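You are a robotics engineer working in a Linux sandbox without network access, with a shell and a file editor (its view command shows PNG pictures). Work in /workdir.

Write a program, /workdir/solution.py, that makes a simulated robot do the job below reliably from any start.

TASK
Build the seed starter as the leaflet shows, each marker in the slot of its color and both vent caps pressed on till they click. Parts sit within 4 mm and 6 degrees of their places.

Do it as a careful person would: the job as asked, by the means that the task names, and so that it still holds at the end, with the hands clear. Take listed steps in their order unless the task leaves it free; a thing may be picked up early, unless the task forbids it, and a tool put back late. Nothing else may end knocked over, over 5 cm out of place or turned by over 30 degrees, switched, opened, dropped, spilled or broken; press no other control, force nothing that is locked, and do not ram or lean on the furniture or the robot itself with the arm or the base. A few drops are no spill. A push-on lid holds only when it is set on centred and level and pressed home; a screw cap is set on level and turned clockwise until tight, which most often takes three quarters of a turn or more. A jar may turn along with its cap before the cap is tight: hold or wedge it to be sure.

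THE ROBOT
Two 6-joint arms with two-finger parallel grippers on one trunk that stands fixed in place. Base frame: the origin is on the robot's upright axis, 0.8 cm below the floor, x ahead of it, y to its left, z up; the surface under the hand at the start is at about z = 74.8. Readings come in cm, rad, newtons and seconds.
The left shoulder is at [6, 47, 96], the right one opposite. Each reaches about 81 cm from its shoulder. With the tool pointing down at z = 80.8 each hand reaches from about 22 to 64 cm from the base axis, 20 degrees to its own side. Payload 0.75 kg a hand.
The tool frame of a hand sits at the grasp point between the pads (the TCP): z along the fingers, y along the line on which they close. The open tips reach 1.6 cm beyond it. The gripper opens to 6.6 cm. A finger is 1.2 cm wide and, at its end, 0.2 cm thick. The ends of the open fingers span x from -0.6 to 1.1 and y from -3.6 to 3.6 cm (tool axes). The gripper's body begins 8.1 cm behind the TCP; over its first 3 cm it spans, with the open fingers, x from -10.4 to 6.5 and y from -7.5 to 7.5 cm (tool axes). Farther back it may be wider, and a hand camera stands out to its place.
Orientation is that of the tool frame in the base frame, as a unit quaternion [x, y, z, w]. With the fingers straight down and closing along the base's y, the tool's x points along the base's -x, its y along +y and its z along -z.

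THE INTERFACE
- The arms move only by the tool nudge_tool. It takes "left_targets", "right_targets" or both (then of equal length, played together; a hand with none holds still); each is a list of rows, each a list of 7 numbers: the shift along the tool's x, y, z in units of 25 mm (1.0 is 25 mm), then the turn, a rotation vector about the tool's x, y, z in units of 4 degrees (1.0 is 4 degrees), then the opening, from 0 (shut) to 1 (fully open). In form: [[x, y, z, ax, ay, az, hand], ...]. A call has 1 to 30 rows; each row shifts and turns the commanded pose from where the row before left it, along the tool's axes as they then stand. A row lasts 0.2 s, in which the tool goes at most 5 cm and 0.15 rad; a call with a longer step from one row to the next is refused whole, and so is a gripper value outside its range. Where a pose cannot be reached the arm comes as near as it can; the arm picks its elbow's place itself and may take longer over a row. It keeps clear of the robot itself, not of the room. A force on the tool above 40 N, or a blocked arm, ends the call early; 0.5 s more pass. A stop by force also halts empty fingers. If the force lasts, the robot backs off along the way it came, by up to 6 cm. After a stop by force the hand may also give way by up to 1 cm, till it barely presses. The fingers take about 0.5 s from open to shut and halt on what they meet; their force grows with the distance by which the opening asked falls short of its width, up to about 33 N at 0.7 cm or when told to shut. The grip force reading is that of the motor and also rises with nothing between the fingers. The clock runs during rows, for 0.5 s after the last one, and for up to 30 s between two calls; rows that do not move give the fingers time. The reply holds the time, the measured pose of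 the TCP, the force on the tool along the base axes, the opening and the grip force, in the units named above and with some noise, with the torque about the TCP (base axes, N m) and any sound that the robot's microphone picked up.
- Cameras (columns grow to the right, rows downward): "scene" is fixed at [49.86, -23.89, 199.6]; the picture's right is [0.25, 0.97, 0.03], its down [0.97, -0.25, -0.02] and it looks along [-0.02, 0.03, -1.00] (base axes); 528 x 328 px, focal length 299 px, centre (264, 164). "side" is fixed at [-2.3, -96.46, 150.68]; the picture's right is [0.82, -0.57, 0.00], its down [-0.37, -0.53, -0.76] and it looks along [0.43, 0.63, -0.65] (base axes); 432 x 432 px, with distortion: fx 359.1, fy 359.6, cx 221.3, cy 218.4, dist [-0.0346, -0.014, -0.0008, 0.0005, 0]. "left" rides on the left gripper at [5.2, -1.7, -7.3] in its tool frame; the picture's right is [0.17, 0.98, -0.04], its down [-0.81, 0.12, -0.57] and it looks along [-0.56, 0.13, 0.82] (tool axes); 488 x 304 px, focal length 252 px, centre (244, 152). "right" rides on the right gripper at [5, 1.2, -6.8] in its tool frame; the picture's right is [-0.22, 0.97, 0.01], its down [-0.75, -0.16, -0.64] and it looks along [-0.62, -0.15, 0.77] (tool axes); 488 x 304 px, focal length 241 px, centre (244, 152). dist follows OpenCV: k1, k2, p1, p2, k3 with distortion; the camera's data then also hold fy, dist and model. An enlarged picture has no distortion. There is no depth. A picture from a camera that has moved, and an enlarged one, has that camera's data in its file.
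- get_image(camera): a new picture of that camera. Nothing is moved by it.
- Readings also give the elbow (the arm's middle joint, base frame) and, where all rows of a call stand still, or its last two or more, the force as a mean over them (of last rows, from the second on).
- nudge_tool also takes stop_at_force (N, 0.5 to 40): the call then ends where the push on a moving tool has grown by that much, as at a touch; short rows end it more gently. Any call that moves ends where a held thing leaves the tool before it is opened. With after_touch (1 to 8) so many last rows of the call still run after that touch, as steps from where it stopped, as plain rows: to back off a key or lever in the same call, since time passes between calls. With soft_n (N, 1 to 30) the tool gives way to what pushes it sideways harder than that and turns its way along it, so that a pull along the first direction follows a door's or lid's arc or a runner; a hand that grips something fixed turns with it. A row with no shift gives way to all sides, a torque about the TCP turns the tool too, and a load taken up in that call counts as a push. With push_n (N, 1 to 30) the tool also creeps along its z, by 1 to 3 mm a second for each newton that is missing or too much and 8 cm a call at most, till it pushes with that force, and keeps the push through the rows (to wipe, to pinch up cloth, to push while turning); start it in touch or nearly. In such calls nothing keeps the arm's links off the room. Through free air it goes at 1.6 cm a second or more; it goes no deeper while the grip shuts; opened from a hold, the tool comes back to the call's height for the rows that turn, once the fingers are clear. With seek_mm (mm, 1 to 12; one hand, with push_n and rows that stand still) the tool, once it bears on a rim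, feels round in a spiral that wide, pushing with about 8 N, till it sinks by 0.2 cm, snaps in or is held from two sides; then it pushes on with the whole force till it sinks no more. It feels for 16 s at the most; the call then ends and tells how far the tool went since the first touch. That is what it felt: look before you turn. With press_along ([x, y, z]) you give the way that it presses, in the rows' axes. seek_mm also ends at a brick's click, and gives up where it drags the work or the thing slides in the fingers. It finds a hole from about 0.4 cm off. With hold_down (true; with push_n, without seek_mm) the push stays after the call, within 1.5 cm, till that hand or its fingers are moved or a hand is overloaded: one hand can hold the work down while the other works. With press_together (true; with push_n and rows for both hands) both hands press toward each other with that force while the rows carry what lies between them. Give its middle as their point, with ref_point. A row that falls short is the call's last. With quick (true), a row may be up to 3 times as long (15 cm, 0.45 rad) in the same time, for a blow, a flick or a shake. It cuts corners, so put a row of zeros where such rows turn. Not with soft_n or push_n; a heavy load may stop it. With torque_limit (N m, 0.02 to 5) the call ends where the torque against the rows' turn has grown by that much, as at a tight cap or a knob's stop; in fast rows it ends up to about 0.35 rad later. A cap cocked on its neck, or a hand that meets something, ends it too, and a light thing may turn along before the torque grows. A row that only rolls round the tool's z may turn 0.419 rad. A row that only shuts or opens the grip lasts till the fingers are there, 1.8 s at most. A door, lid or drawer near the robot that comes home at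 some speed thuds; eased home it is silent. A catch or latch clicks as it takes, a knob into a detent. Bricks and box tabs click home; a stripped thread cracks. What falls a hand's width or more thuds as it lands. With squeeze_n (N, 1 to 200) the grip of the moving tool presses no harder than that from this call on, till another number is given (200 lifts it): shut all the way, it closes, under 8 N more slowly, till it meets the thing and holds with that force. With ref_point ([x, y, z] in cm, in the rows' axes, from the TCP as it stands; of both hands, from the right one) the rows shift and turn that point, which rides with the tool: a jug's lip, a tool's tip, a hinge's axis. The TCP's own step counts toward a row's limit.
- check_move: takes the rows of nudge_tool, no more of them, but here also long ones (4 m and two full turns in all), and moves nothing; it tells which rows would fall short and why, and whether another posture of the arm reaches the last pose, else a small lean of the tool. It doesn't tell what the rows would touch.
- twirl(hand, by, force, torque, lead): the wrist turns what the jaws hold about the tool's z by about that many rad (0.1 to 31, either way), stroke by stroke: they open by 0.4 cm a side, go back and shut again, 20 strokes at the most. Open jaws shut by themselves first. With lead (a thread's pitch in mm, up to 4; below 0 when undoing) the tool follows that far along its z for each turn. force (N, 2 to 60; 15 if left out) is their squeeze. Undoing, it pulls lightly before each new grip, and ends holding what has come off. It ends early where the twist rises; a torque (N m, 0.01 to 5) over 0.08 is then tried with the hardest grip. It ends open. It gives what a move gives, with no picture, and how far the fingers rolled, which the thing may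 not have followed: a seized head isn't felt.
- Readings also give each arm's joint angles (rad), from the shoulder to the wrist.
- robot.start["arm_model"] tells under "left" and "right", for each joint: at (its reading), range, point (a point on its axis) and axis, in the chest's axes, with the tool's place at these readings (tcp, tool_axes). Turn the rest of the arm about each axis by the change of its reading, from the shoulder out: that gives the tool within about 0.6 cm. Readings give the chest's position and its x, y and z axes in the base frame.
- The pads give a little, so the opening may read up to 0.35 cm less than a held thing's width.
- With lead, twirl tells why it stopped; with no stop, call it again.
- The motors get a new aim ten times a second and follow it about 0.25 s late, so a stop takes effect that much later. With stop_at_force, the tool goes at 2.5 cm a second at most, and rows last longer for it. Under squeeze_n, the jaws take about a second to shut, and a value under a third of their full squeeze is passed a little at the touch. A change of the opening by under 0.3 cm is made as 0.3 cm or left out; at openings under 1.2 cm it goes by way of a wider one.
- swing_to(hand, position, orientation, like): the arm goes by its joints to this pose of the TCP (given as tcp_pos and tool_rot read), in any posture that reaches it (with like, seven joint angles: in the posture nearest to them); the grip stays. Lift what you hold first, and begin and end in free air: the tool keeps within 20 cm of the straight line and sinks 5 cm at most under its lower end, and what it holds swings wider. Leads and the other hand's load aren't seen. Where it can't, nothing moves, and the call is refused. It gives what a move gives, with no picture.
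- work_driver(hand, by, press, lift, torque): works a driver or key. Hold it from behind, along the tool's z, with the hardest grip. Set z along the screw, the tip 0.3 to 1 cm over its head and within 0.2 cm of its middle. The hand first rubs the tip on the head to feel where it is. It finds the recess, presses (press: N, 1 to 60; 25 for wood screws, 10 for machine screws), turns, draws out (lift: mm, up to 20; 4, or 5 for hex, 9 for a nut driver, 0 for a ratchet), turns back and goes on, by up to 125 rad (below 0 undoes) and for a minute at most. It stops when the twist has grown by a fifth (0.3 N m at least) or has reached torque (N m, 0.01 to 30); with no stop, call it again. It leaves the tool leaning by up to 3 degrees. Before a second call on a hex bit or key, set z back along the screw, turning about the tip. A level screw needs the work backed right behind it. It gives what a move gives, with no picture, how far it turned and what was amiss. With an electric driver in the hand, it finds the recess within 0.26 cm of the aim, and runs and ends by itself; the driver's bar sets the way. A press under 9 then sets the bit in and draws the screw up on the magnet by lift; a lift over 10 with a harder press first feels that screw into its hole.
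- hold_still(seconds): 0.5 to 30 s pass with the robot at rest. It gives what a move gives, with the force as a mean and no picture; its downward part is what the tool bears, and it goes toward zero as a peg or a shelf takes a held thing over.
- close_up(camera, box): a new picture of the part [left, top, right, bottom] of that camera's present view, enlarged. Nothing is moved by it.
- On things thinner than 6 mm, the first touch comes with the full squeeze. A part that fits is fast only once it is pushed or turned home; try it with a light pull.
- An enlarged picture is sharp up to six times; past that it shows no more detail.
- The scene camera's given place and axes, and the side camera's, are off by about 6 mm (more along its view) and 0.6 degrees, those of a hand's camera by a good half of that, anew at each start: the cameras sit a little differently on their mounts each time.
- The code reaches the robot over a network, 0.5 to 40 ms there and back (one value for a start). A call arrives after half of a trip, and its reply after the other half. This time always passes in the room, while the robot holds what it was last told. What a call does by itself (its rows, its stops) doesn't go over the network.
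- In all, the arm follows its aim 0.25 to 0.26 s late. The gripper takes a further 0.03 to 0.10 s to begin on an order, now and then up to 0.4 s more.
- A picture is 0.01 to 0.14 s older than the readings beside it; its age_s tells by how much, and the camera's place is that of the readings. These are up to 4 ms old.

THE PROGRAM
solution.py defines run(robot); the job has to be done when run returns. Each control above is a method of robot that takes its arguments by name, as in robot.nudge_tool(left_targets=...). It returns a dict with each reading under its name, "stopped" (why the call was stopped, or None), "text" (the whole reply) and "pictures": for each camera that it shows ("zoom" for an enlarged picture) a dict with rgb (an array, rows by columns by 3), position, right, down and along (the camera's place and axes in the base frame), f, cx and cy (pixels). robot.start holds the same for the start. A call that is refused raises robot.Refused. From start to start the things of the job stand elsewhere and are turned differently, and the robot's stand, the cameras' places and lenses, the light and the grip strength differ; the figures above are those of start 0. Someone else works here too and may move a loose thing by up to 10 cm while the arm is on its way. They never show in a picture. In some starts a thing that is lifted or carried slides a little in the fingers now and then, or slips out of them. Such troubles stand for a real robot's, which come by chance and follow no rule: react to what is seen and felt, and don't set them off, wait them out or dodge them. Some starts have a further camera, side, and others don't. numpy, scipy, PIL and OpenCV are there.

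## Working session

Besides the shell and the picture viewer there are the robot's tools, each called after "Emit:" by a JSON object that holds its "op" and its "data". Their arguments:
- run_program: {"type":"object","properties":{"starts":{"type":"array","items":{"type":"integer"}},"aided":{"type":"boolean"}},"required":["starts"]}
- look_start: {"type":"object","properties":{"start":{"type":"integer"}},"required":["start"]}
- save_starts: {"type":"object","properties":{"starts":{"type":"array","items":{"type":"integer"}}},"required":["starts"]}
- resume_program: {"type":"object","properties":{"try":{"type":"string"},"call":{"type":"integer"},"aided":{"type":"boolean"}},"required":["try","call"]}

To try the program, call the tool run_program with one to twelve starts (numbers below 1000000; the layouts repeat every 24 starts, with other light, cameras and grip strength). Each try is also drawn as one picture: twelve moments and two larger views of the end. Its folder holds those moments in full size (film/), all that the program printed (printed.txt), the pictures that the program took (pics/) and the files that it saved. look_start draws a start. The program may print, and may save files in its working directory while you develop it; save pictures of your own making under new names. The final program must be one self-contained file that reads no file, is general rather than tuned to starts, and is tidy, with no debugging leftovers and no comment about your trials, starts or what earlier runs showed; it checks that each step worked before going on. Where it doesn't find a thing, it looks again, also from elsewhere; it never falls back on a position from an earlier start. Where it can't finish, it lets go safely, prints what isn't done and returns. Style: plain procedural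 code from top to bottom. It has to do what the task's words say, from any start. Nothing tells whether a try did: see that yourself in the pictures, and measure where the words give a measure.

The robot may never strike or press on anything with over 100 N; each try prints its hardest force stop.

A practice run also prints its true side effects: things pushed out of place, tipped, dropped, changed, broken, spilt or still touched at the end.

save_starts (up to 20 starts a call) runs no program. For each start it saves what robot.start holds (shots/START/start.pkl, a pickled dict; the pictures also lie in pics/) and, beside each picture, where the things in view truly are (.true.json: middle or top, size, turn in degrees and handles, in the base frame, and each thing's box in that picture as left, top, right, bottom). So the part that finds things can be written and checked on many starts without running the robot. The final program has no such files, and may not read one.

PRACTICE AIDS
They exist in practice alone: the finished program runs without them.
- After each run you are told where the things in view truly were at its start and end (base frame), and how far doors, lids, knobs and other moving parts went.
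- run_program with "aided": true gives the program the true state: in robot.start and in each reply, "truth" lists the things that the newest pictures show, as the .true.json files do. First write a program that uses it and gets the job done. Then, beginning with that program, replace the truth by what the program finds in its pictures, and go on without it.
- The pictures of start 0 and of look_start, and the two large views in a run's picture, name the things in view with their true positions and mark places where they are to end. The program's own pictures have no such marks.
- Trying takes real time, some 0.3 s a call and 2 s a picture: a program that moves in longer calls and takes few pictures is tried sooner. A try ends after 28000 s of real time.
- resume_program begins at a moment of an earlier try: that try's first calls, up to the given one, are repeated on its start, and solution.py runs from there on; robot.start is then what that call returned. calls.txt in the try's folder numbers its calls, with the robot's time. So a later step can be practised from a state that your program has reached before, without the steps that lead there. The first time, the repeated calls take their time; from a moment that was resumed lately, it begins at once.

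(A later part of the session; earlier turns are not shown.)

```bash
cd /workdir && wc -l src/*.py && cat src/i_job.py
```

```text
  274 src/a_motion.py
  148 src/b_shapes.py
  194 src/c_vision.py
  171 src/d_survey.py
  279 src/e_plan.py
   53 src/f_travel.py
  157 src/g_look.py
  114 src/h_calib.py
  309 src/i_job.py
    7 src/y_run.py
   86 src/z_log.py
 1792 total
# ---------------------------------------------------------------- taking and setting parts

SQUEEZE = {"pot": 12}
STIFFNESS = np.array([43, 280, 227, 10, 80, 10]) * 100.0


def spot(world, arm, thing, radius):
    """Measure a loose thing with the hand's camera. Tells whether it is there."""
    T, kind = thing["pose"], thing["kind"]
    round_one = kind in AMOUNTS and tilt_of(T) < 0.5
    tilt = 0.06 if kind == "marker" else 0.006
    slack = (radius, radius, 0.3 if kind in LARGE else 0.12, tilt, tilt, 0.002 if round_one else 0.08)
    shape = showing(world, thing) if kind == "marker" and tilt_of(T) < 0.5 else shape_of(world, thing)
    found = locate(look(world, arm), shiny(shape) if radius < 1 else shape, T, slack, radius, pivot=pose(T[:3, 3]))
    if found["share"] > 0.45:
        thing["pose"] = found["pose"]
    return found["share"] > 0.45


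def inspect_load(world, arm, pictures, sunk=False):
    """Measure how the load sits in the fingers; from then on it hides what lies behind it in these pictures."""
    tool, shape = tool_at(arm), (showing if sunk else shape_of)(world, arm["load"])
    finds = [locate(pictures, shiny(shape), tool @ arm["hold"], play * np.array([0.2, 0.06, 0.15, 0.03, 0.12, 0.03]),
                    radius, radius * np.arange(-0.4, 0.41, 0.05), 1, tool @ pose(PINCH)) for play, radius in ((0.4, 0), (2, 1))]
    found = finds[int(finds[1]["count"] * finds[1]["share"] > 1.4 * finds[0]["count"] * finds[0]["share"])]
    if found["share"] > 0.4:
        arm["hold"] = inv(tool) @ found["pose"]
    for picture in pictures:
        hide(picture, shape, tool @ arm["hold"])
    return found["share"] > 0.4


def relax(arm):
    """Let the motors aim at where the joints are, so that the hand presses on nothing."""
    send(arm, [arm["q"] + lead(arm, arm["q"], 0)] * 2)


def press(arm, force):
    """Aim the motors so far beyond where the joints are that the pinch bears down with this force."""
    nudged = carry_all(forward(arm, arm["q"] + 1e-3 * np.eye(6)), PINCH[None])[:, 0]
    give = -force * (nudged - carry(forward(arm, arm["q"]), PINCH))[:, 2] / 1e-3 / STIFFNESS
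    aim = arm["q"] + lead(arm, arm["q"], np.clip(give / 0.004, -1, 1)) + give
    return send(arm, [*np.linspace(arm["aim"], aim, 7)[1:], aim])


def let_go(world, arm):
    """Open the jaws and back off; the load is noted where it was held."""
    thing, width = arm["load"], jaw_width(arm)
    relax(arm)
    if thing:
        thing["pose"], arm["load"] = tool_at(arm) @ arm["hold"], None
        world["things"].append(thing)
    set_grip(arm, width + 1.2)
    glide(arm, tool_at(arm) @ HOVER)
    return thing


def pick(world, plan):
    arm, thing, grip = plan["arm"], plan["thing"], plan["grip"]
    arm["opening"] = min(plan["width"] + 1.8, FULL_OPENING)
    if not travel(world, arm, thing["pose"] @ grip @ HOVER):
        return False
    for distance, radius in ((1.8, 2.0), (0.0, 0.5)):
        if not spot(world, arm, thing, radius):
            forget(world, thing)
            return False
        settle(arm, thing["pose"] @ grip @ pose(-distance * UP), 0.2 + distance / 10)
    set_grip(arm, 0.0, SQUEEZE.get(thing["kind"], 200))
    if not plan["width"] - 0.6 < arm["width"] < plan["width"] + 0.3:
        let_go(world, arm)
        return False
    hold = inv(tool_at(arm)) @ thing["pose"]
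    arm.update(load=thing, gauge=plan["width"], hold=pose(-carry(hold @ grip, PINCH) * [0, 1, 0]) @ hold)
    forget(world, thing)
    return True


def best_turn(world, arm, T, lift):
    """Among the poses that are like T for the load, the one to which this arm can best bring it as it is held."""
    options = T @ symmetries(arm["load"]["kind"])
    poses = options @ inv(arm["hold"])
    cost = hand_cost(arm, height_maps(world), poses, arm["gauge"] + 0.8, lift).clip(0, 20) + strain(arm, poses).clip(0, 20)
    return options[(cost + size(angles_for(arm, poses)[:, 3:]) / 50).argmin()]


def set_down(world, arm, T):
    """Stand the load on the table."""
    T = best_turn(world, arm, T, 3)
    if not (travel(world, arm, raised(T, 1.5) @ inv(arm["hold"])) and inspect_load(world, arm, look(world, arm))):
        return False
    settle(arm, raised(T, 1) @ inv(arm["hold"]), 0.3)
    shift(arm, -(gap_to(arm, T) + 0.25) * UP)
    let_go(world, arm)["pose"] = T
    return True


def mouth_shape(world, thing):
    makers = {"leg": socket_shape, "pot": hole_shape, "cap": ring_shape}
    shape = slot_shape(thing["colour"]) if thing["kind"] == "marker" else makers[thing["kind"]]()
    return moved(shape, flat(0, 0, -SEATS[thing["kind"]][2] * world["scale"]), world["scale"])


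def seat_from_hand(world, arm, host, seat):
    """Measure a small load and its seat with the hand's camera. Gives the seat's pose as this arm sees it."""
    thing, T = arm["load"], pose_of(host)
    pictures = look(world, arm, carry(T @ seat, (SEATS[thing["kind"]][3] + 0.8) * UP))
    if not inspect_load(world, arm, pictures):
        return None
    for picture in pictures:
        hide_built(world, picture, host)
    found = locate(pictures[:1], shape_of(world, host), T, (1, 1, 0.2, 0.008, 0.008, 0.03), 1.5, pivot=T @ pose(seat[:3, 3]))
    if found["share"] < 0.4:
        return None
    put(host, flat(*found["pose"][:2, 3], T[2, 3], yaw_of(found["pose"])))
    return locate(pictures[1:], mouth_shape(world, thing), found["pose"] @ seat, (0.06, 0.06, 0.01, 0.001, 0.001, 0.001))["pose"]


def seat_from_above(world, arm, host, seat):
    """Measure a large load, which hides its seat from the hand, with the help of the scene camera."""
    if not inspect_load(world, arm, look(world, arm)):
        return None
    held, shape = tool_at(arm) @ arm["hold"], shape_of(world, arm["load"])
    picture = look_down(world, arm, (held + pose_of(host))[:3, 3] / 2)
    found = locate([picture], shape, held, (0.3, 0.3, 0.01, 0.001, 0.001, 0.02), 0.6)
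    seen = found["pose"] if found["share"] > 0.4 else held
    hide(picture, shape, seen)
    return held @ inv(seen) @ pose_of(host) @ seat if recheck(world, picture, host) else None


def gap_to(arm, target):
    return (tool_at(arm) @ arm["hold"] - target)[2, 3]


def feel_in(arm, force):
    """Push down and feel around until the load sinks into its seat."""
    send(arm, [arm["aim"]] * 3, push_n=force, seek_mm=3, press_along=(-tool_at(arm)[2, :3]).tolist())


def miss_of(arm, target):
    return twist(inv(target) @ tool_at(arm) @ arm["hold"])


def home_in(world, arm, mouth, bite):
    """Bring the load's foot through the mouth. No joint turns back on this slanting way, so their play does not tell."""
    goal = mouth @ inv(arm["hold"])
    reach = carry(goal, -arm["links"][2] * UP) - arm["shoulder"]
    outward = unit(reach * [1, 1, 0])
    sinking, aside = outward * max(0, reach[2]) / size(reach[:2]) - UP, outward + np.cross(UP, outward)
    far, near, close = [pose(-height * sinking - offset * aside) for height, offset in ((1.6, 0.6), (1.0, 0.35), (0.4, 0.1))]
    if not (step_over(world, arm, far @ goal) and glide(arm, near @ goal, stride=0.7)):
        return False
    _B = np.array([outward, np.cross(UP, outward), UP])
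    _say('   near', _B @ (tool_at(arm) @ arm["hold"] - near @ mouth)[:3, 3], miss_of(arm, mouth)[3:])
    if not shift(arm, (close @ mouth - tool_at(arm) @ arm["hold"])[:3, 3], stride=0.2):
        return False
    _say('   close', _B @ (tool_at(arm) @ arm["hold"] - close @ mouth)[:3, 3])
    done = shift(arm, (mouth - tool_at(arm) @ arm["hold"])[:3, 3] - 0.1 * sinking, (0.1 + bite) * sinking, stride=0.2)
    _say('   bite', _B @ ((tool_at(arm) @ arm["hold"] - mouth)[:3, 3] - bite * sinking), 'miss', miss_of(arm, mouth)[:3], arm["force"].round())
    return done


def lower_into(world, arm, target, depth):
    """Set the load into its seat; if it lands on the rim, feel for the way in. Tells whether it is down."""
    kind = arm["load"]["kind"]
    if not home_in(world, arm, raised(target, depth), 0.55):
        return False
    if gap_to(arm, target) < depth - 0.3:
        glide(arm, raised(target, -0.4) @ inv(arm["hold"]), stride=0.7, touching=True)
        _say('   down', miss_of(arm, target), arm["force"].round())
    for _ in range(0 if kind == "marker" else 3):
        level = gap_to(arm, target)
        if level > 0.3:
            feel_in(arm, 10)
            _say('   felt', miss_of(arm, target), arm["force"].round())
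            if gap_to(arm, target) > level - 0.15:
                break
    return gap_to(arm, target) < 0.3


def lookout(world, arm, target):
    """A tool pose near the seat at which the load leaves the seat, or the part that has it, in view."""
    kind = arm["load"]["kind"]
    goal = raised(target, APPROACH[kind]) @ inv(arm["hold"])
    if kind in LARGE:
        inward = unit((arm["shoulder"] - goal[:3, 3]) * [1, 1, 0])
        options = [pose(7 * carry(swivel(turn), inward)) @ goal for turn in (0, 0.8, -0.8, 1.6, -1.6)]
    else:
        mouth, backward = carry(target, SEATS[kind][3] * UP), unit(goal[:3, 0] * [1, 1, 0])
        options = [pose(distance * backward) @ goal for distance in np.arange(0.4, 9)]
        options = [T for T in options if unit(carry(inv(T @ arm["mount"]), mouth))[1] > -0.3] or options[-1:]
    goal = next((T for T in options if np.isfinite(strain(arm, T))), goal)
    return raised(goal, max(0, 0.8 - headroom(height_maps(world)[1], goal, hand_points(world, arm))))


def line_up(world, arm, host, seat):
    """Hold the load near its seat and measure both. Gives the seat's pose as this arm sees it."""
    target, measure = None, seat_from_above if arm["load"]["kind"] in LARGE else seat_from_hand
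    for _ in range(3):
        before = pose_of(host) @ seat @ inv(arm["hold"])
        if not step_over(world, arm, lookout(world, arm, pose_of(host) @ seat)):
            return None
        target = measure(world, arm, host, seat)
        if target is None:
            recheck(world, look_down(world, arm, pose_of(host)[:3, 3]), host, 12)
        elif size(twist(inv(before) @ target @ inv(arm["hold"])) * [1, 1, 1, 12, 12, 12]) < 1:
            break
    return target


def place(world, arm, number):
    thing, kind = arm["load"], arm["load"]["kind"]
    host, depth = all_of(world, SEATS[kind][0])[0], SEATS[kind][3] * world["scale"]
    seat = inv(pose_of(host)) @ best_turn(world, arm, pose_of(host) @ seat_poses(world, kind)[number], APPROACH[kind])
    for _ in range(8):
        target = line_up(world, arm, host, seat)
        if target is None:
            return False
        if lower_into(world, arm, target, depth):
            inspect_load(world, arm, look(world, arm), sunk=True)
            _say('   seated', miss_of(arm, target))
            if gap_to(arm, target) < 0.4 and size(miss_of(arm, target)[:2]) < 0.55:
                break
        relax(arm)
        if not glide(arm, raised(tool_at(arm), max(0, APPROACH[kind] - gap_to(arm, target))), stride=0.9):
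            return False
    else:
        return False
    if kind == "cap":
        for force in (15, 22, 30):
            press(arm, force)
            _say('   pressed', miss_of(arm, target), arm["force"].round())
    let_go(world, arm)
    locate(look(world, arm, target[:3, 3] + depth * UP), shiny(showing(world, thing)), target, (0.1, 0.1, 1, 0.05, 0.05, 0.01))
    thing.update(host=host, seat=seat, number=number)
    return True


def open_seats(world, kind):
    return [number for number in range(len(SEATS[kind][1])) if number not in [thing["number"] for thing in all_of(world, kind) if thing.get("host")]]


def put_back(world, arm):
    """Stand whatever the hand still holds on the nearest free spot."""
    if arm["load"] and (arm["width"] < arm["gauge"] - 0.6 or not (inspect_load(world, arm, look(world, arm)) or arm["width"] > 0.2)):
        arm["load"] = None
    if arm["load"]:
        maps = height_maps(world)
        spots = free_spots(world, arm["load"], maps)
        poses = spots[:, None] @ symmetries(arm["load"]["kind"]) @ inv(arm["hold"])
        cost = hand_cost(arm, maps, poses, arm["gauge"] + 1.8, 3).min(1).clip(0, 20) + size((spots - tool_at(arm))[:, :2, 3]) / 30
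        if not (len(spots) and set_down(world, arm, spots[cost.argmin()])):
            send(arm, [angles_for(arm, raised(tool_at(arm), world["table"] + 2 - tool_at(arm)[2, 3]))], stop_at_force=12)
            forget(world, let_go(world, arm))


def carry_out(world, plan):
    arm = plan["arm"]
    done = (pick(world, plan) and glide(arm, raised(tool_at(arm), 2.6), stride=0.9) and inspect_load(world, arm, look(world, arm))
            and (set_down(world, arm, plan["place"]) if plan["number"] is None else place(world, arm, plan["number"])))
    if not done:
        put_back(world, arm)
    return done


def slide(world, plan):
    """Draw the reservoir over the table by its rim."""
    arm = plan["arm"]
    if not pick(world, plan):
        return False
    follow(arm, paced(arm, np.array([tool_at(arm), *(raised(plan["way"][1:], 0.25) @ inv(arm["hold"]))]), 0.9), touching=True)
    _say('   slid', twist(inv(plan["way"][-1]) @ tool_at(arm) @ arm["hold"]), arm["force"].round())
    glide(arm, raised(tool_at(arm), -0.3), touching=True)
    let_go(world, arm)
    return True


def bring_within_reach(world):
    """Slide the reservoir to where the arms reach all its seats, clearing the way first. Tells whether it was there already."""
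    here = all_of(world, "reservoir")[0]["pose"]
    plan = None if size(here[:2, 3] - world["site"]) < 2 else plan_site(world)
    world["reserved"][:] = 0
    if not plan:
        world["site"] = here[:2, 3]
        return True
    for T in plan["way"]:
        paint(world["reserved"], carry(T, block(15, 11.5, [0])), 1)
    for thing in plan["blocking"]:
        relay = plan_relay(world, thing, [raised(plan["way"][-1], 8)])
        if not (np.isfinite(relay["cost"]) and carry_out(world, relay)):
            return False
    if slide(world, plan):
        world["site"] = plan["way"][-1][:2, 3]
    return False


def fill_seats(world, kind):
    for _ in range(6):
        survey(world)
        if kind in ("leg", "deck") and not bring_within_reach(world):
            continue
        while open_seats(world, kind):
            plan = plan_next(world, kind, open_seats(world, kind))
            if not (plan and carry_out(world, plan)):
                break
        else:
            return True
    return False
```

```bash
cd /workdir && cat src/a_motion.py src/y_run.py && cat mk && cat t
```

```text
"""Builds the seed starter: legs, deck, pots, markers, dome and vent caps go onto the reservoir in that order.

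Lengths are in cm, angles in rad; a pose is a 4 x 4 matrix in the base frame unless said otherwise.
"""
import itertools

import cv2
import numpy as np
from scipy.optimize import least_squares, linear_sum_assignment
from scipy.spatial.transform import Rotation

# ---------------------------------------------------------------- poses

UP = np.array([0.0, 0.0, 1.0])


def unit(v):
    v = np.asarray(v, float)
    return v / (np.linalg.norm(v, axis=-1, keepdims=True) + 1e-12)


def size(v):
    return np.linalg.norm(v, axis=-1)


def wrap(angle, period=2 * np.pi):
    return (angle + period / 2) % period - period / 2


def pose(shift=(0, 0, 0), turn=(0, 0, 0)):
    T = np.eye(4)
    T[:3, :3] = cv2.Rodrigues(np.array(turn, float))[0]
    T[:3, 3] = shift
    return T


def swivel(angle, axis=2):
    """Poses turned about one axis, as many as there are angles."""
    T = np.tile(np.eye(4), np.shape(angle) + (1, 1))
    i, j = (axis + 1) % 3, (axis + 2) % 3
    T[..., i, i] = T[..., j, j] = np.cos(angle)
    T[..., j, i], T[..., i, j] = np.sin(angle), -np.sin(angle)
    return T


def flat(x, y, z, yaw=0.0):
    x, y, z, yaw = np.broadcast_arrays(x, y, z, yaw)
    T = swivel(yaw)
    T[..., :3, 3] = np.stack([x, y, z], -1)
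    return T


def inv(T):
    return np.linalg.inv(T)


def carry(T, points):
    return np.asarray(points, float) @ T[:3, :3].T + T[:3, 3]


def carry_all(poses, points):
    return points @ np.swapaxes(poses[..., :3, :3], -1, -2) + poses[..., None, :3, 3]


def turn_of(T):
    return Rotation.from_matrix(T[..., :3, :3]).as_rotvec()


def twist(T):
    return np.concatenate([T[..., :3, 3], turn_of(T)], -1)


def yaw_of(T):
    return np.arctan2(T[1, 0] - T[0, 1], T[0, 0] + T[1, 1])


def tilt_of(T):
    return np.arccos(np.clip(T[..., 2, 2], -1, 1))


def raised(T, height):
    return flat(0, 0, height) @ T


def hand_pose(point, yaw, lean=0.0):
    """Tool pose with level jaws; the fingers point down and, by lean, toward the heading yaw."""
    return flat(*point, yaw) @ swivel(np.pi - lean, 1)


# ---------------------------------------------------------------- arms

# Angles of an arm: heading, slope of the upper arm, bend of the elbow, roll, pitch and spin of the hand.
LOWEST = np.array([-2.6, -1.2, 0.3, -2.3, 0.22, -2.85])
HIGHEST = np.array([2.6, 1.38, 2.7, 2.3, 2.1, 2.85])
# How far an arm may be from its readings: joint offsets, sag, shift of the shoulder, shift and turn of the tool.
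ARM_DOUBT = np.array([0.03] * 5 + [0.1] + [0.02] * 4 + [0.3] * 3 + [0.15] * 3 + [0.01] * 3)
FULL_OPENING = 6.6


def make_arm(robot, side):
    model = robot.start["arm_model"][side]
    shoulder, elbow, wrist = np.array(model["point"])[[1, 3, 5]]
    arm = {"robot": robot, "side": side, "shoulder": shoulder + robot.start["chest position"],
           "links": size([elbow - shoulder, wrist - elbow, model["tcp"] - wrist]),
           "errors": np.zeros(len(ARM_DOUBT)), "play": np.array([5, 14, 8, 2, 2, 5]) / 1000,
           "opening": FULL_OPENING, "load": None, "hold": None, "gauge": 0.0, "parked": False}
    take_readings(arm, robot.start)
    arm["aim"] = arm["q"]
    return arm


def forward(arm, q):
    upper, fore, hand = (pose(length * UP) for length in arm["links"])
    q = np.moveaxis(q, -1, 0)
    return (pose(arm["shoulder"]) @ swivel(q[0]) @ swivel(q[1], 1) @ upper @ swivel(q[2], 1) @ fore
            @ swivel(q[3]) @ swivel(q[4], 1) @ hand @ swivel(q[5]))


def inverse(arm, T, least_bend=0.0):
    """Angles for tool poses, elbow up. Out of reach, the arm points toward the pose with the least bend."""
    upper, fore, hand = arm["links"]
    x, y, z = np.moveaxis(T[..., :3, 3] - hand * T[..., :3, 2] - arm["shoulder"], -1, 0)
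    heading = np.arctan2(y, x)
    bend = np.arccos(np.clip((x * x + y * y + z * z - upper ** 2 - fore ** 2) / (2 * upper * fore), -1, np.cos(least_bend)))
    slope = np.arctan2(np.hypot(x, y), z) - np.arctan2(fore * np.sin(bend), upper + fore * np.cos(bend))
    M = swivel(-slope - bend, 1) @ swivel(-heading) @ T
    return np.stack([heading, slope, bend, np.arctan2(M[..., 1, 2], M[..., 0, 2]), tilt_of(M),
                     np.arctan2(M[..., 2, 1], -M[..., 2, 0])], -1)


def burden(q):
    """The pull of gravity on each joint, 1 at its worst."""
    _, slope, bend, roll, pitch, _ = np.moveaxis(q, -1, 0)
    out, rise = np.sin(slope + bend), np.cos(slope + bend)
    return np.stack([0 * out, 0.6 * np.sin(slope) + 0.4 * out, out, -out * np.sin(roll) * np.sin(pitch),
                     out * np.cos(roll) * np.cos(pitch) + rise * np.sin(pitch), 0 * out], -1)


def joint_errors(q, errors):
    return errors[:6] + burden(q) * np.r_[0, errors[6:10], 0]


def tool_at(arm, q=None, errors=None):
    """Where the tool truly is when the motors read q."""
    q, errors = arm["q"] if q is None else q, arm["errors"] if errors is None else errors
    return pose(errors[10:13]) @ forward(arm, q + joint_errors(q, errors)) @ pose(errors[13:16], errors[16:19])


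def angles_for(arm, T, least_bend=0.0):
    errors = arm["errors"]
    q = inverse(arm, pose(-errors[10:13]) @ T @ inv(pose(errors[13:16], errors[16:19])), least_bend)
    return q - joint_errors(q - joint_errors(q, errors), errors)


def lead(arm, q, direction):
    """How far the motors' aim has to run ahead of joints that are to move in the given directions."""
    load = burden(q)
    return load * [0, -0.026, -0.006, 0, 0, 0] + direction * arm["play"] * np.where(np.arange(6) == 1, load / 0.85, 1)


def take_readings(arm, reply):
    side = arm["side"]
    arm["q"] = inverse(arm, pose(reply[side + "_tcp_pos"], Rotation.from_quat(reply[side + "_tool_rot"]).as_rotvec()))
    arm["width"] = reply[side + "_width"]
    arm["force"] = np.array(reply.get(side + "_mean force", reply[side + "_force"]))


def send(arm, aims, **options):
    """Lead the motors' aim through these angles, one row each. Tells whether all rows ran."""
    rows, last = [], forward(arm, arm["aim"])
    for T in forward(arm, np.array(aims)):
        step = twist(inv(last) @ T)
        for left in range(int(max(size(step[:3]) / 4.9, size(step[3:]) / 0.145)) + 1, 0, -1):
            step = twist(inv(last) @ T) / left
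            rows.append([*(step[:3] / 2.5).tolist(), *(np.degrees(step[3:]) / 4).tolist(), float(arm["opening"] / FULL_OPENING)])
            last = last @ pose(step[:3], step[3:])
    arm["heard"], arm["parked"] = "", False
    for first in range(0, len(rows), 30):
        reply = arm["robot"].nudge_tool(**{arm["side"] + "_targets": rows[first:first + 30]}, **options)
        take_readings(arm, reply)
        arm["heard"] += reply["text"].lower()
        if reply["stopped"] or "out of reach" in reply["text"] or "push_n" in options:
            arm["aim"] = arm["q"] + lead(arm, arm["q"], 0)
            return False
    arm["aim"] = aims[-1]
    return True


def anchor(arm):
    """In free air the motors' aim cannot be farther from the joints than their friction allows."""
    arm["aim"] = np.clip(arm["aim"], arm["q"] + lead(arm, arm["q"], -1), arm["q"] + lead(arm, arm["q"], 1))


def follow(arm, path, touching=False):
    """Take the joints through a path of angles, allowing for their friction."""
    at, aim, direction, aims = arm["q"], arm["aim"], np.zeros(6), []
    for q in path:
        moving = abs(q - at) > 0.0015
        direction, at = np.where(moving, np.sign(q - at), direction), np.where(moving, q, at)
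        aim = np.where(direction != 0, q + lead(arm, q, direction), aim)
        aims.append(aim)
    done = send(arm, aims + [aim])
    if not touching:
        anchor(arm)
    return done


def line(start, goal, count=12):
    shares = np.linspace(0, 1, count)[:, None]
    poses = np.tile(start, (count, 1, 1))
    poses[:, :3, :3] = start[:3, :3] @ Rotation.from_rotvec(shares * turn_of(inv(start) @ goal)).as_matrix()
    poses[:, :3, 3] += shares * (goal[:3, 3] - start[:3, 3])
    return poses


def paced(arm, poses, stride):
    """Angles, row by row, that pass through the poses at up to stride cm a row with a gentle start and end."""
    angles = np.clip(angles_for(arm, poses, LOWEST[2]), LOWEST - 0.1, HIGHEST + 0.03)
    steps = twist(inv(poses[:-1]) @ poses[1:])
    run = np.r_[0, np.cumsum(np.maximum(size(steps[:, :3]), 30 * np.maximum(size(steps[:, 3:]), 0.6 * abs(np.diff(angles, axis=0)).max(1))))]
    speeds = [1.0]
    while sum(speeds) * stride / 3 < run[-1]:
        count = len(speeds) + 1
        speeds = [min(k + 1, count - k, 3) for k in range(count)]
    at = np.cumsum(speeds) / sum(speeds) * run[-1]
    return list(np.column_stack([np.interp(at, run, column) for column in angles.T]))


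def glide(arm, *goals, stride=1.5, touching=False):
    """Move the tool in straight lines from goal to goal."""
    stops = [tool_at(arm), *goals]
    return follow(arm, [q for a, b in zip(stops, stops[1:]) for q in paced(arm, line(a, b), stride)], touching)


def settle(arm, goal, tolerance=0.2):
    for _ in range(3):
        miss = twist(inv(goal) @ tool_at(arm))
        if size(miss[:3]) < tolerance and size(miss[3:]) < tolerance / 8:
            break
        glide(arm, goal)


def shift(arm, *steps, stride=0.4):
    """Move on by these steps without turning, which is the finest motion that the arm has."""
    tool, aims = tool_at(arm), []
    start = pose(-forward(arm, angles_for(arm, tool))[:3, 3]) @ forward(arm, arm["aim"])
    for step in steps:
        count = int(size(step) / stride) + 1
        for _ in range(count):
            tool = pose(step / count) @ tool
            aims.append(inverse(arm, pose(forward(arm, angles_for(arm, tool))[:3, 3]) @ start))
        aims.append(aims[-1])
    return send(arm, aims)


def jaw_width(arm):
    return arm["gauge"] if arm["load"] else arm["width"]


def set_grip(arm, opening, squeeze=200):
    arm["opening"] = min(opening, FULL_OPENING)
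    send(arm, [arm["aim"]] * 4, squeeze_n=squeeze)


def measure_play(arm):
    """Rock all joints to and fro to learn how much motion their friction swallows."""
    middle, lags = arm["aim"], []
    for direction in (1, -1, 1):
        send(arm, [middle + direction * 0.01 * k for k in (1, 2, 3, 4, 4)])
        lags.append(arm["aim"] - arm["q"])
    expected = lead(arm, middle, 1) - lead(arm, middle, -1)
    arm["play"][:3] *= np.clip(((lags[0] + lags[2]) / 2 - lags[1]) / expected, 0.5, 1.8)[:3]


def run(robot):
    world = {"robot": robot, "arms": [make_arm(robot, side) for side in ("left", "right")], "things": [], "decoys": [],
             "scene": make_picture(robot.start["pictures"]["scene"]), "table": TABLE_GUESS, "scale": 1.0,
             "errors": np.zeros(2 * len(ARM_DOUBT) + len(SCENE_DOUBT)), "room": np.full(MAP_CELLS, TABLE_GUESS + 15, np.float32),
             "reserved": np.zeros(MAP_CELLS, np.uint8), "site": np.full(2, np.inf)}
    get_bearings(world)
    all(fill_seats(world, kind) for kind in SEATS if open_seats(world, kind)) and survey(world)
#!/bin/bash
# mk [RUN_START CALL]: with arguments, the program resumes from the world noted at that call
cd /workdir; cat src/[a-y]_*.py src/z_log.py > solution.py
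if [ -n "$1" ]; then python3 - "$@" >> solution.py <<'P'
import sys,pickle,zlib,base64
L=pickle.load(open('/workdir/runs/%s/log.pkl'%sys.argv[1].replace('_','_start'),'rb'))
w=[w for n,w in L['worlds'] if n==int(sys.argv[2])][-1]
sc=dict(L['start']['pictures']['scene']);sc['rgb']=sc['rgb']*0
print('_RES=%r'%base64.b64encode(zlib.compress(pickle.dumps((w,sc,L['start']['arm_model'])))))
print('''_w,_sc,_am=_pickle.loads(__import__('zlib').decompress(__import__('base64').b64decode(_RES)))
_G['start']=dict(pictures=dict(scene=_sc),arm_model=_am)
def get_bearings(world):
    w=_pickle.loads(_w);world['scene']['place']=w.pop('eye');_G['world']=world
    for a,b in zip(world['arms'],w.pop('arms')):a.update(b);take_readings(a,a['robot'].start);anchor(a)
    world.update(w);map_room(world,None);return True''')
P
fi
python3 -m pyflakes solution.py 2>/dev/null | grep -v "redefinition\|_" | head; python3 -c "import ast;ast.parse(open('/workdir/solution.py').read())"
#!/bin/bash
# t RUN_START from-pattern [lines] [exclude]
sed -n "/${2:-CAL}/,\$p" /workdir/runs/${1/_/_start}/trace.txt | grep -v "${4:-sight}" | cut -c1-${W:-150} | head -n ${3:-60} | sed -E 's/(-?)0\.([0-9])/\1.\2/g; s/-?0\. /0 /g; s/-?0\.\]/0]/g; s/ +/ /g; s/inspect_load/load/; s/seat_from_//; s/; the commanded pose is now the measured one/ SYNC/; s/\.\]/]/g; s/([0-9])\. /\1 /g'
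```

```bash
cd /workdir && cat src/b_shapes.py src/c_vision.py
```

```text
# ---------------------------------------------------------------- the parts, as convex pieces

# A tone is a colour to compare with, and how much lightness counts in that. For the tone "any", every edge counts.
TONES = {
    "pale": ((190, 215, 255), 0.0), "white": ((255, 255, 255), 1.0), "dark": ((0, 0, 0), 1.0),
    "bright": ((900, 850, 600), 1.0), "green": ((0, 110, 45), 0.0), "clay": ((200, 55, 25), 0.2),
    "red": ((200, 0, 5), 0.0), "yellow": ((225, 210, 0), 0.0), "lime": ((30, 190, 15), 0.0),
    "orange": ((250, 110, 0), 0.0), "pink": ((255, 130, 220), 0.0), "blue": ((20, 90, 240), 0.0),
}
COLOURS = ("red", "yellow", "lime", "orange", "pink", "blue")
SOCKETS = [(x, y) for x in (-10.78, 10.78) for y in (-3.6, 3.6)]
HOLES = [(x, y) for y in (3.6, -3.6) for x in (-6.8, 0.0, 6.8)]
SLOTS = [(x, y) for y in (7.18, -7.18) for x in (-6.8, 0.0, 6.8)]
RINGS = [(-7.5, 0.0), (7.5, 0.0)]
RACK_PITCH, RACK_FLOOR = 4.2, 0.8


def piece(corners, tone, rank=1, facing=None, through=0):
    """A piece hides edges of no higher rank (rank 0 hides none); with facing, only seen from that side.

    With through, the piece is one mouth of a hole and shows only inside the piece that many places on.
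    """
    return {"corners": np.asarray(corners, float), "tone": tone, "rank": rank, "facing": facing, "through": through}


def moved(shape, T, scale=1.0):
    return [dict(part, corners=carry(T, part["corners"] * scale),
                 facing=None if part["facing"] is None else T[:3, :3] @ part["facing"]) for part in shape]


def shiny(shape):
    """Seen from near by, pale parts mirror their surroundings."""
    return [dict(part, tone="any") if part["tone"] == "pale" else part for part in shape]


def above(shape, level):
    return [dict(part, corners=np.maximum(part["corners"], [-np.inf, -np.inf, level])) for part in shape]


def lathe(*profile):
    angles = np.linspace(0, 2 * np.pi, 36, endpoint=False)
    return np.array([(r * np.cos(a), r * np.sin(a), z) for r, z in profile for a in angles])


def block(half_x, half_y, heights, x=0.0, y=0.0, rounding=0.0):
    corners = []
    for sx, sy, z in itertools.product((1, -1), (1, -1), heights):
        for a in np.linspace(0, np.pi / 2, 4 if rounding else 1):
            corners.append((x + sx * (half_x - rounding + rounding * np.cos(a)), y + sy * (half_y - rounding + rounding * np.sin(a)), z))
        corners += [(x + sx * u, y + sy * half_y, z) for u in np.arange(1.2, half_x - 1.5, 2.4)]
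        corners += [(x + sx * half_x, y + sy * v, z) for v in np.arange(1.2, half_y - 1.5, 2.4)]
    return np.array(corners)


def finger_shape(width, length=5.6):
    tip = np.array([(x, width / 2 + y, 1.6) for x in (-0.2, 0.82) for y in (0.045, 0.22)])
    taper = np.array([(x, y, -1) for x in (-0.4, 0.17) for y in (0.119, 0.53)])
    return [piece(np.vstack([tip, tip + length * taper]) * [1, side, 1], "dark") for side in (1, -1)]


def socket_shape():
    return [piece(lathe((1.15, 1.74)), "bright"), piece(lathe((0.76, 1.65)), "dark", 2)]


def hole_shape():
    return [piece(lathe((2.37, 0.0)), "bright", 0, through=1), piece(lathe((2.37, 0.5)), "bright", 0, through=-1)]


def slot_shape(colour):
    return [piece(block(2.21, 0.61, [0.5]), colour), piece(block(0.96, 0.5, [0.5, 1.68], rounding=0.08), colour),
            piece(block(0.655, 0.2, [1.68]), "dark", 2)]


def ring_shape():
    return [piece(lathe((1.1, 7.25), (1.1, 8.05)), "green"),
            piece(lathe((0.84, 7.25)), "pale", 2, through=1), piece(lathe((0.84, 8.05)), "pale", 2, through=-1)]


def spread(shapes, places):
    return [part for shape, (x, y) in zip(shapes, places) for part in moved(shape, flat(x, y, 0))]


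def reservoir_shape():
    outline = np.vstack([block(12.7, 9.2, [0], rounding=1.0), block(13.02, 9.53, [2.45], rounding=1.3), block(12.85, 9.36, [2.8], rounding=1.15)])
    walls = [piece(block(0.1, 9.0, [1.0, 2.85], x=side * 12.4), None, 3, (side, 0, 0)) for side in (1, -1)]
    walls += [piece(block(12.5, 0.1, [1.0, 2.85], y=side * 8.9), None, 3, (0, side, 0)) for side in (1, -1)]
    return [piece(outline, "green", 0), piece(block(9.2, 7.0, [0.32]), "white", 0)] + walls + spread([socket_shape()] * 4, SOCKETS)


def deck_shape():
    return ([piece(block(12.5, 9.0, [0, 1.1]), "dark", 0), piece(block(2.5, 0.4, [0.5, 2.6]), None, 3)]
            + spread([hole_shape()] * 6, HOLES) + spread(map(slot_shape, COLOURS), SLOTS))


def dome_shape():
    handle = np.vstack([block(2.17, 0.75, [7.35, 9.3], rounding=0.3), block(1.97, 0.55, [7.25, 9.5], rounding=0.15)])
    return [piece(handle, "green"), piece(block(12.0, 8.5, [0, 7.05], rounding=0.6), "pale", 0)] + spread([ring_shape()] * 2, RINGS)


def leg_shape():
    return [piece(lathe((0.65, 0), (0.7, 0.05), (0.7, 3.95), (0.65, 4.0)), "pale"), piece(lathe((0.42, 3.7), (0.42, 4.6), (0.15, 5.2)), "pale")]


def pot_shape():
    return [piece(lathe((1.84, 0), (2.28, 4.85)), "clay"), piece(lathe((2.5, 4.85), (2.5, 6.2)), "clay"),
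            piece(lathe((2.33, 5.65)), "dark", 2, through=1), piece(lathe((2.33, 6.2)), "dark", 2, through=-1)]


def marker_shape(colour):
    return [piece(block(0.6, 0.15, [0, 3.6]), colour), piece(block(1.5, 0.15, [3.4, 5.6]), colour)]


def cap_shape():
    return [piece(lathe((1.6, 0), (1.6, 1.25), (1.48, 1.4)), "pale"), piece(lathe((1.48, 1.4)), "white", 2)]


def shape_of(world, thing):
    makers = {"reservoir": reservoir_shape, "deck": deck_shape, "dome": dome_shape, "leg": leg_shape, "pot": pot_shape, "cap": cap_shape}
    shape = marker_shape(thing["colour"]) if thing["kind"] == "marker" else makers[thing["kind"]]()
    return moved(shape, np.eye(4), world["scale"])


# The room that each part takes up, as convex lumps.
LUMPS = {
    "reservoir": [block(12.7, 9.2, [0, 0.3])] + [block(0.3, 9.4, [0, 2.8], x=x) for x in (-12.7, 12.7)]
    + [block(12.9, 0.3, [0, 2.8], y=y) for y in (-9.2, 9.2)] + [lathe((1.15, 0), (1.15, 1.74)) + (x, y, 0) for x, y in SOCKETS],
    "deck": [block(12.5, 9.0, [0, 0.5]), block(2.5, 0.4, [0, 2.6])] + [block(0.96, 0.5, [0, 1.68], x, y) for x, y in SLOTS],
    "dome": [block(12.0, 8.5, [0, 7.25]), block(2.2, 0.75, [7.25, 9.5])],
    "rack": [block(12.8, 2.2, [0, 0.8]), block(11.8, 0.8, [0, 2.3])],
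    "leg": [lathe((0.7, 0), (0.7, 4.0), (0.2, 5.2))[::6]],
    "pot": [lathe((1.85, 0), (2.5, 4.8), (2.5, 6.2))[::3]],
    "marker": [np.vstack([block(0.6, 0.15, [0]), block(1.5, 0.15, [3.4, 5.6])])],
    "cap": [lathe((1.6, 0), (1.6, 1.4))[::4]],
}
# The ways in which a small part can rest on a level top, about its middle: standing first.
RESTS = {
    "leg": [np.eye(4), pose((-2.4, 0, 0.7), (0, np.pi / 2, 0))],
    "pot": [np.eye(4), pose((-3.3, 0, 1.83), (0, np.pi / 2 - 0.135, 0))],
    "cap": [np.eye(4)],
    "marker": [pose((0, 3.4, 0.15), (np.pi / 2, 0, 0))],
}


def sized(world, T):
    """A pose within a part, for the size that the parts have."""
    return flat(*T[:3, 3] * (world["scale"] - 1)) @ T


# ---------------------------------------------------------------- fitting shapes to pictures

SHARP_EDGE = 0.06


def make_picture(data):
    u, _, vt = np.linalg.svd(np.column_stack([data["right"], data["down"], data["along"]]))
    place = pose(data["position"])
    place[:3, :3] = u @ vt
    rgb = np.asarray(data["rgb"], np.float32)
    hue = colour_space(cv2.GaussianBlur(rgb, (0, 0), 0.7))
    return {"rgb": rgb, "hue": hue, "tones": {"any": hue}, "screens": [],
            "f": data["f"], "centre": np.array([data["cx"], data["cy"]]) - 0.5, "read": place, "place": place}


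def colour_space(rgb):
    """Red against green, yellow against blue, and a little lightness, all in logarithms."""
    return np.log(np.asarray(rgb, np.float32) + 12) @ np.float32([[1, 0.4, 0.15], [-1, 0.4, 0.15], [0, -0.8, 0.15]])


def likeness(picture, tone):
    if tone not in picture["tones"]:
        colour, weight = TONES[tone]
        gloom = (tone == "pale") * (2.0 - picture["hue"][..., 2]).clip(0)
        picture["tones"][tone] = -size((picture["hue"] - colour_space(colour)) * np.float32([1, 1, weight])) - gloom
    return picture["tones"][tone]


def project(picture, points):
    seen = carry(inv(picture["place"]), points)
    return picture["centre"] + picture["f"] * seen[..., :2] / np.maximum(seen[..., 2:], 0.3)


def ray_hit(picture, pixels, height):
    rays = np.insert((np.asarray(pixels, float) - picture["centre"]) / picture["f"], 2, 1, axis=-1) @ picture["place"][:3, :3].T
    return picture["place"][:3, 3] + rays * (height - picture["place"][2, 3]) / rays[..., 2:]


def sample(image, pixels):
    pixels = pixels.astype(np.float32)
    return cv2.remap(image, pixels[..., 0], pixels[..., 1], cv2.INTER_LINEAR, borderMode=cv2.BORDER_REPLICATE)


def within(picture, pixels, margin=3):
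    return ((pixels > margin) & (pixels < np.array(picture["rgb"].shape[1::-1]) - 1 - margin)).all(-1)


def silhouette(picture, T, corners):
    """Outline of a convex piece: its corners in order, their pixels, and the outward normals of its sides."""
    corners = corners[carry(inv(picture["place"]) @ T, corners)[:, 2] > 0.8]
    if len(corners) < 3:
        return None
    pixels = project(picture, carry(T, corners))
    order = cv2.convexHull(pixels.astype(np.float32), returnPoints=False)[:, 0]
    sides = np.roll(pixels[order], -1, 0) - pixels[order]
    return corners[order], pixels[order], unit(sides[:, ::-1] * [1, -1])


def outside(outline, pixels):
    return (pixels @ outline[2].T - (outline[1] * outline[2]).sum(1)).max(-1)


def hide(picture, shape, T):
    """Note that this shape stands in front of whatever else is sought in the picture."""
    picture["screens"] += filter(None, (silhouette(picture, T, part["corners"]) for part in shape))


def trace(picture, shape, T, spacing=5.0):
    """Points along the visible edges of a shape: place in the shape, pixel, outward normal, index of the piece."""
    outlines = [silhouette(picture, T, part["corners"]) for part in shape]
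    eye = carry(inv(T), picture["place"][:3, 3])
    found = [(np.zeros((0, 3)), np.zeros((0, 2)), np.zeros((0, 2)), np.zeros(0, int))]
    for index, (part, outline) in enumerate(zip(shape, outlines)):
        if outline is None or part["tone"] is None:
            continue
        corners, pixels, normals = outline
        run = np.r_[0, np.cumsum(np.linalg.norm(np.roll(pixels, -1, 0) - pixels, axis=1))]
        count = int(np.clip(run[-1] / spacing, 10, 400))
        at = np.interp((np.arange(count) + 0.5) / count * run[-1], run, np.arange(len(run)))
        side = np.minimum(at.astype(int), len(corners) - 1)
        points = corners[side] + (np.roll(corners, -1, 0) - corners)[side] * (at - side)[:, None]
        pixels = project(picture, carry(T, points))
        keep = within(picture, pixels)
        if not keep.any():
            continue
        for other, cover in zip(shape, outlines):
            if other is not part and cover is not None and other["rank"] >= max(part["rank"], 1) and not other["through"]:
                if other["facing"] is None or (eye - other["corners"][0]) @ other["facing"] > 0:
                    keep &= outside(cover, pixels) > 0.7
        if part["through"] and outlines[index + part["through"]] is not None:
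            keep &= outside(outlines[index + part["through"]], pixels) < 0.2
        for screen in picture["screens"]:
            keep &= outside(screen, pixels) > picture["f"] / 100
        found.append((points[keep], pixels[keep], normals[side][keep], np.full(keep.sum(), index)))
    return [np.concatenate(column) for column in zip(*found)]


def find_edges(picture, shape, pixels, normals, pieces, reach):
    """How far out along each normal the piece's tone ends, and how sharply."""
    steps = np.arange(-reach - 2.5, reach + 2.6, 0.5)
    lines = pixels[:, None] + steps[:, None] * normals[:, None]
    tones = np.array([part["tone"] for part in shape])[pieces]
    fall = np.zeros((len(lines), len(steps) - 10), np.float32)
    for tone in set(tones):
        profile = sample(likeness(picture, tone), lines[tones == tone])
        drop = profile[:, 2:-8] - profile[:, 8:-2]
        fall[tones == tone] = size(drop) if tone == "any" else drop
    best = np.argmax(np.sqrt(np.maximum(fall, 0)) * np.exp(-0.4 * (steps[5:-5] / reach) ** 2), axis=1)
    rows, near = np.arange(len(best)), best[:, None] + np.arange(11)
    colours = sample(picture["rgb"], lines[rows[:, None], near])
    change = (np.diff(colours, axis=1) * unit(colours[:, 8] - colours[:, 2])[:, None]).sum(-1).clip(1e-3) ** 2
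    return (change * (steps[near[:, :-1]] + 0.25)).sum(1) / change.sum(1), fall[rows, best]


def fit(pictures, shape, T, slack, reaches=(6, 3, 2), guess=None):
    """Pull a shape's edges onto the pictures. slack: how far it may be from guess, along and about its own axes."""
    guess = T if guess is None else guess
    prior = np.diag(np.array(slack, float) ** -2)
    result = {"pose": T, "share": 0.0, "count": 0, "weight": np.zeros((6, 6))}
    for reach in reaches:
        slopes, gaps, widths, falls = [], [], [], []
        for picture in pictures:
            points, pixels, normals, pieces = trace(picture, shape, T)
            if len(points):
                view = inv(picture["place"]) @ T
                seen = carry(view, points)
                zoom = picture["f"] / seen[:, 2]
                gap, fall = find_edges(picture, shape, pixels, normals, pieces, round(reach * max(1, np.median(zoom) / 35)))
                push = np.c_[normals, -(normals * seen[:, :2]).sum(1) / seen[:, 2]] * zoom[:, None] @ view[:3, :3]
                slopes.append(np.c_[push, np.cross(points, push)])
                gaps.append(gap), widths.append(0.4 + 0.012 * zoom), falls.append(fall)
        if sum(map(len, gaps)) < 8:
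            return dict(result, share=0.0, count=0)
        slopes, gaps, widths, falls = map(np.concatenate, (slopes, gaps, widths, falls))
        sharp = np.clip(falls / SHARP_EDGE - 0.5, 0, 1)
        step = np.zeros(6)
        for loose in (reach, reach / 2, reach / 3, reach / 4):
            miss = (gaps - slopes @ step) / widths
            trust = sharp / (1 + (miss / max(1.0, loose)) ** 2) ** 1.5 / widths ** 2
            trust *= min(0.5, 40 / (sharp.sum() + 1))
            weight = slopes.T @ (slopes * trust[:, None])
            step = np.linalg.solve(weight + prior, slopes.T @ (trust * gaps) + prior @ twist(inv(T) @ guess))
        T = T @ pose(step[:3], step[3:])
        matched = (abs(miss) < 2) & (falls > SHARP_EDGE)
        result = {"pose": T, "share": matched.mean(), "count": matched.sum(), "weight": weight}
    return result


def search(picture, shape, T, radius, turns=(0.0,), axis=2):
    """Coarse search: slide the shape by up to radius across one of its axes and try some turns about that axis."""
    view = inv(picture["place"]) @ T
    points = trace(picture, shape, T, 12)[0]
    middle = points.mean(0) if len(points) else shape[0]["corners"].mean(0)
    zoom = picture["f"] / np.linalg.norm(carry(view, middle))
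    count = int(np.clip(radius * zoom / 1.5, 2, 14))
    blur = max(1, round(0.6 * radius * zoom / count))
    grid = np.mgrid[-count:count + 1, -count:count + 1].reshape(2, -1).T / count
    grid = grid[(grid ** 2).sum(1) < 1.1]
    shifts = np.insert(grid * radius, axis, 0, axis=1) @ T[:3, :3].T
    slopes = {}
    for tone in {part["tone"] for part in shape} - {None}:
        if (tone, blur) not in picture["tones"]:
            soft = np.atleast_3d(cv2.GaussianBlur(likeness(picture, tone), (0, 0), blur))
            slope = np.stack(np.gradient(soft, axis=(1, 0)), -1) * np.float32(-2.5 * blur)
            picture["tones"][tone, blur] = np.take_along_axis(slope, size(slope).argmax(-1)[..., None, None], 2)[:, :, 0] if tone == "any" else slope[:, :, 0]
        slopes[tone] = picture["tones"][tone, blur]
    best, best_score = T, 0.0
    for turn in turns:
        turned = T @ swivel(turn, axis)
        points, _, normals, pieces = trace(picture, shape, turned, 12)
        if len(points) < 6:
            continue
        pixels = project(picture, carry(turned, points)[:, None] + shifts)
        tones = np.array([part["tone"] for part in shape])[pieces]
        fall = np.zeros(pixels.shape[:2])
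        for tone in set(tones):
            fall[tones == tone] = (sample(slopes[tone], pixels[tones == tone]) * normals[tones == tone, None]).sum(-1)
        fall[tones == "any"] = abs(fall[tones == "any"])
        score = (fall / (abs(fall) + 0.15) * within(picture, pixels)).mean(0) * (1 - 0.15 * (grid ** 2).sum(1))
        if score.max() > best_score:
            best, best_score = pose(shifts[score.argmax()]) @ turned, score.max()
    return best


def locate(pictures, shape, T, slack, radius=0.0, turns=(0.0,), axis=2, pivot=None):
    """Find a shape near the pose T. Search and slack go by the axes of the pivot, which is T if left out."""
    pivot = T if pivot is None else pivot
    local = inv(pivot) @ T
    shape = moved(shape, local)
    start = search(pictures[0], shape, pivot, radius, turns, axis) if radius else pivot
    found = fit(pictures, shape, start, slack, guess=pivot)
    return dict(found, pose=found["pose"] @ local)
```

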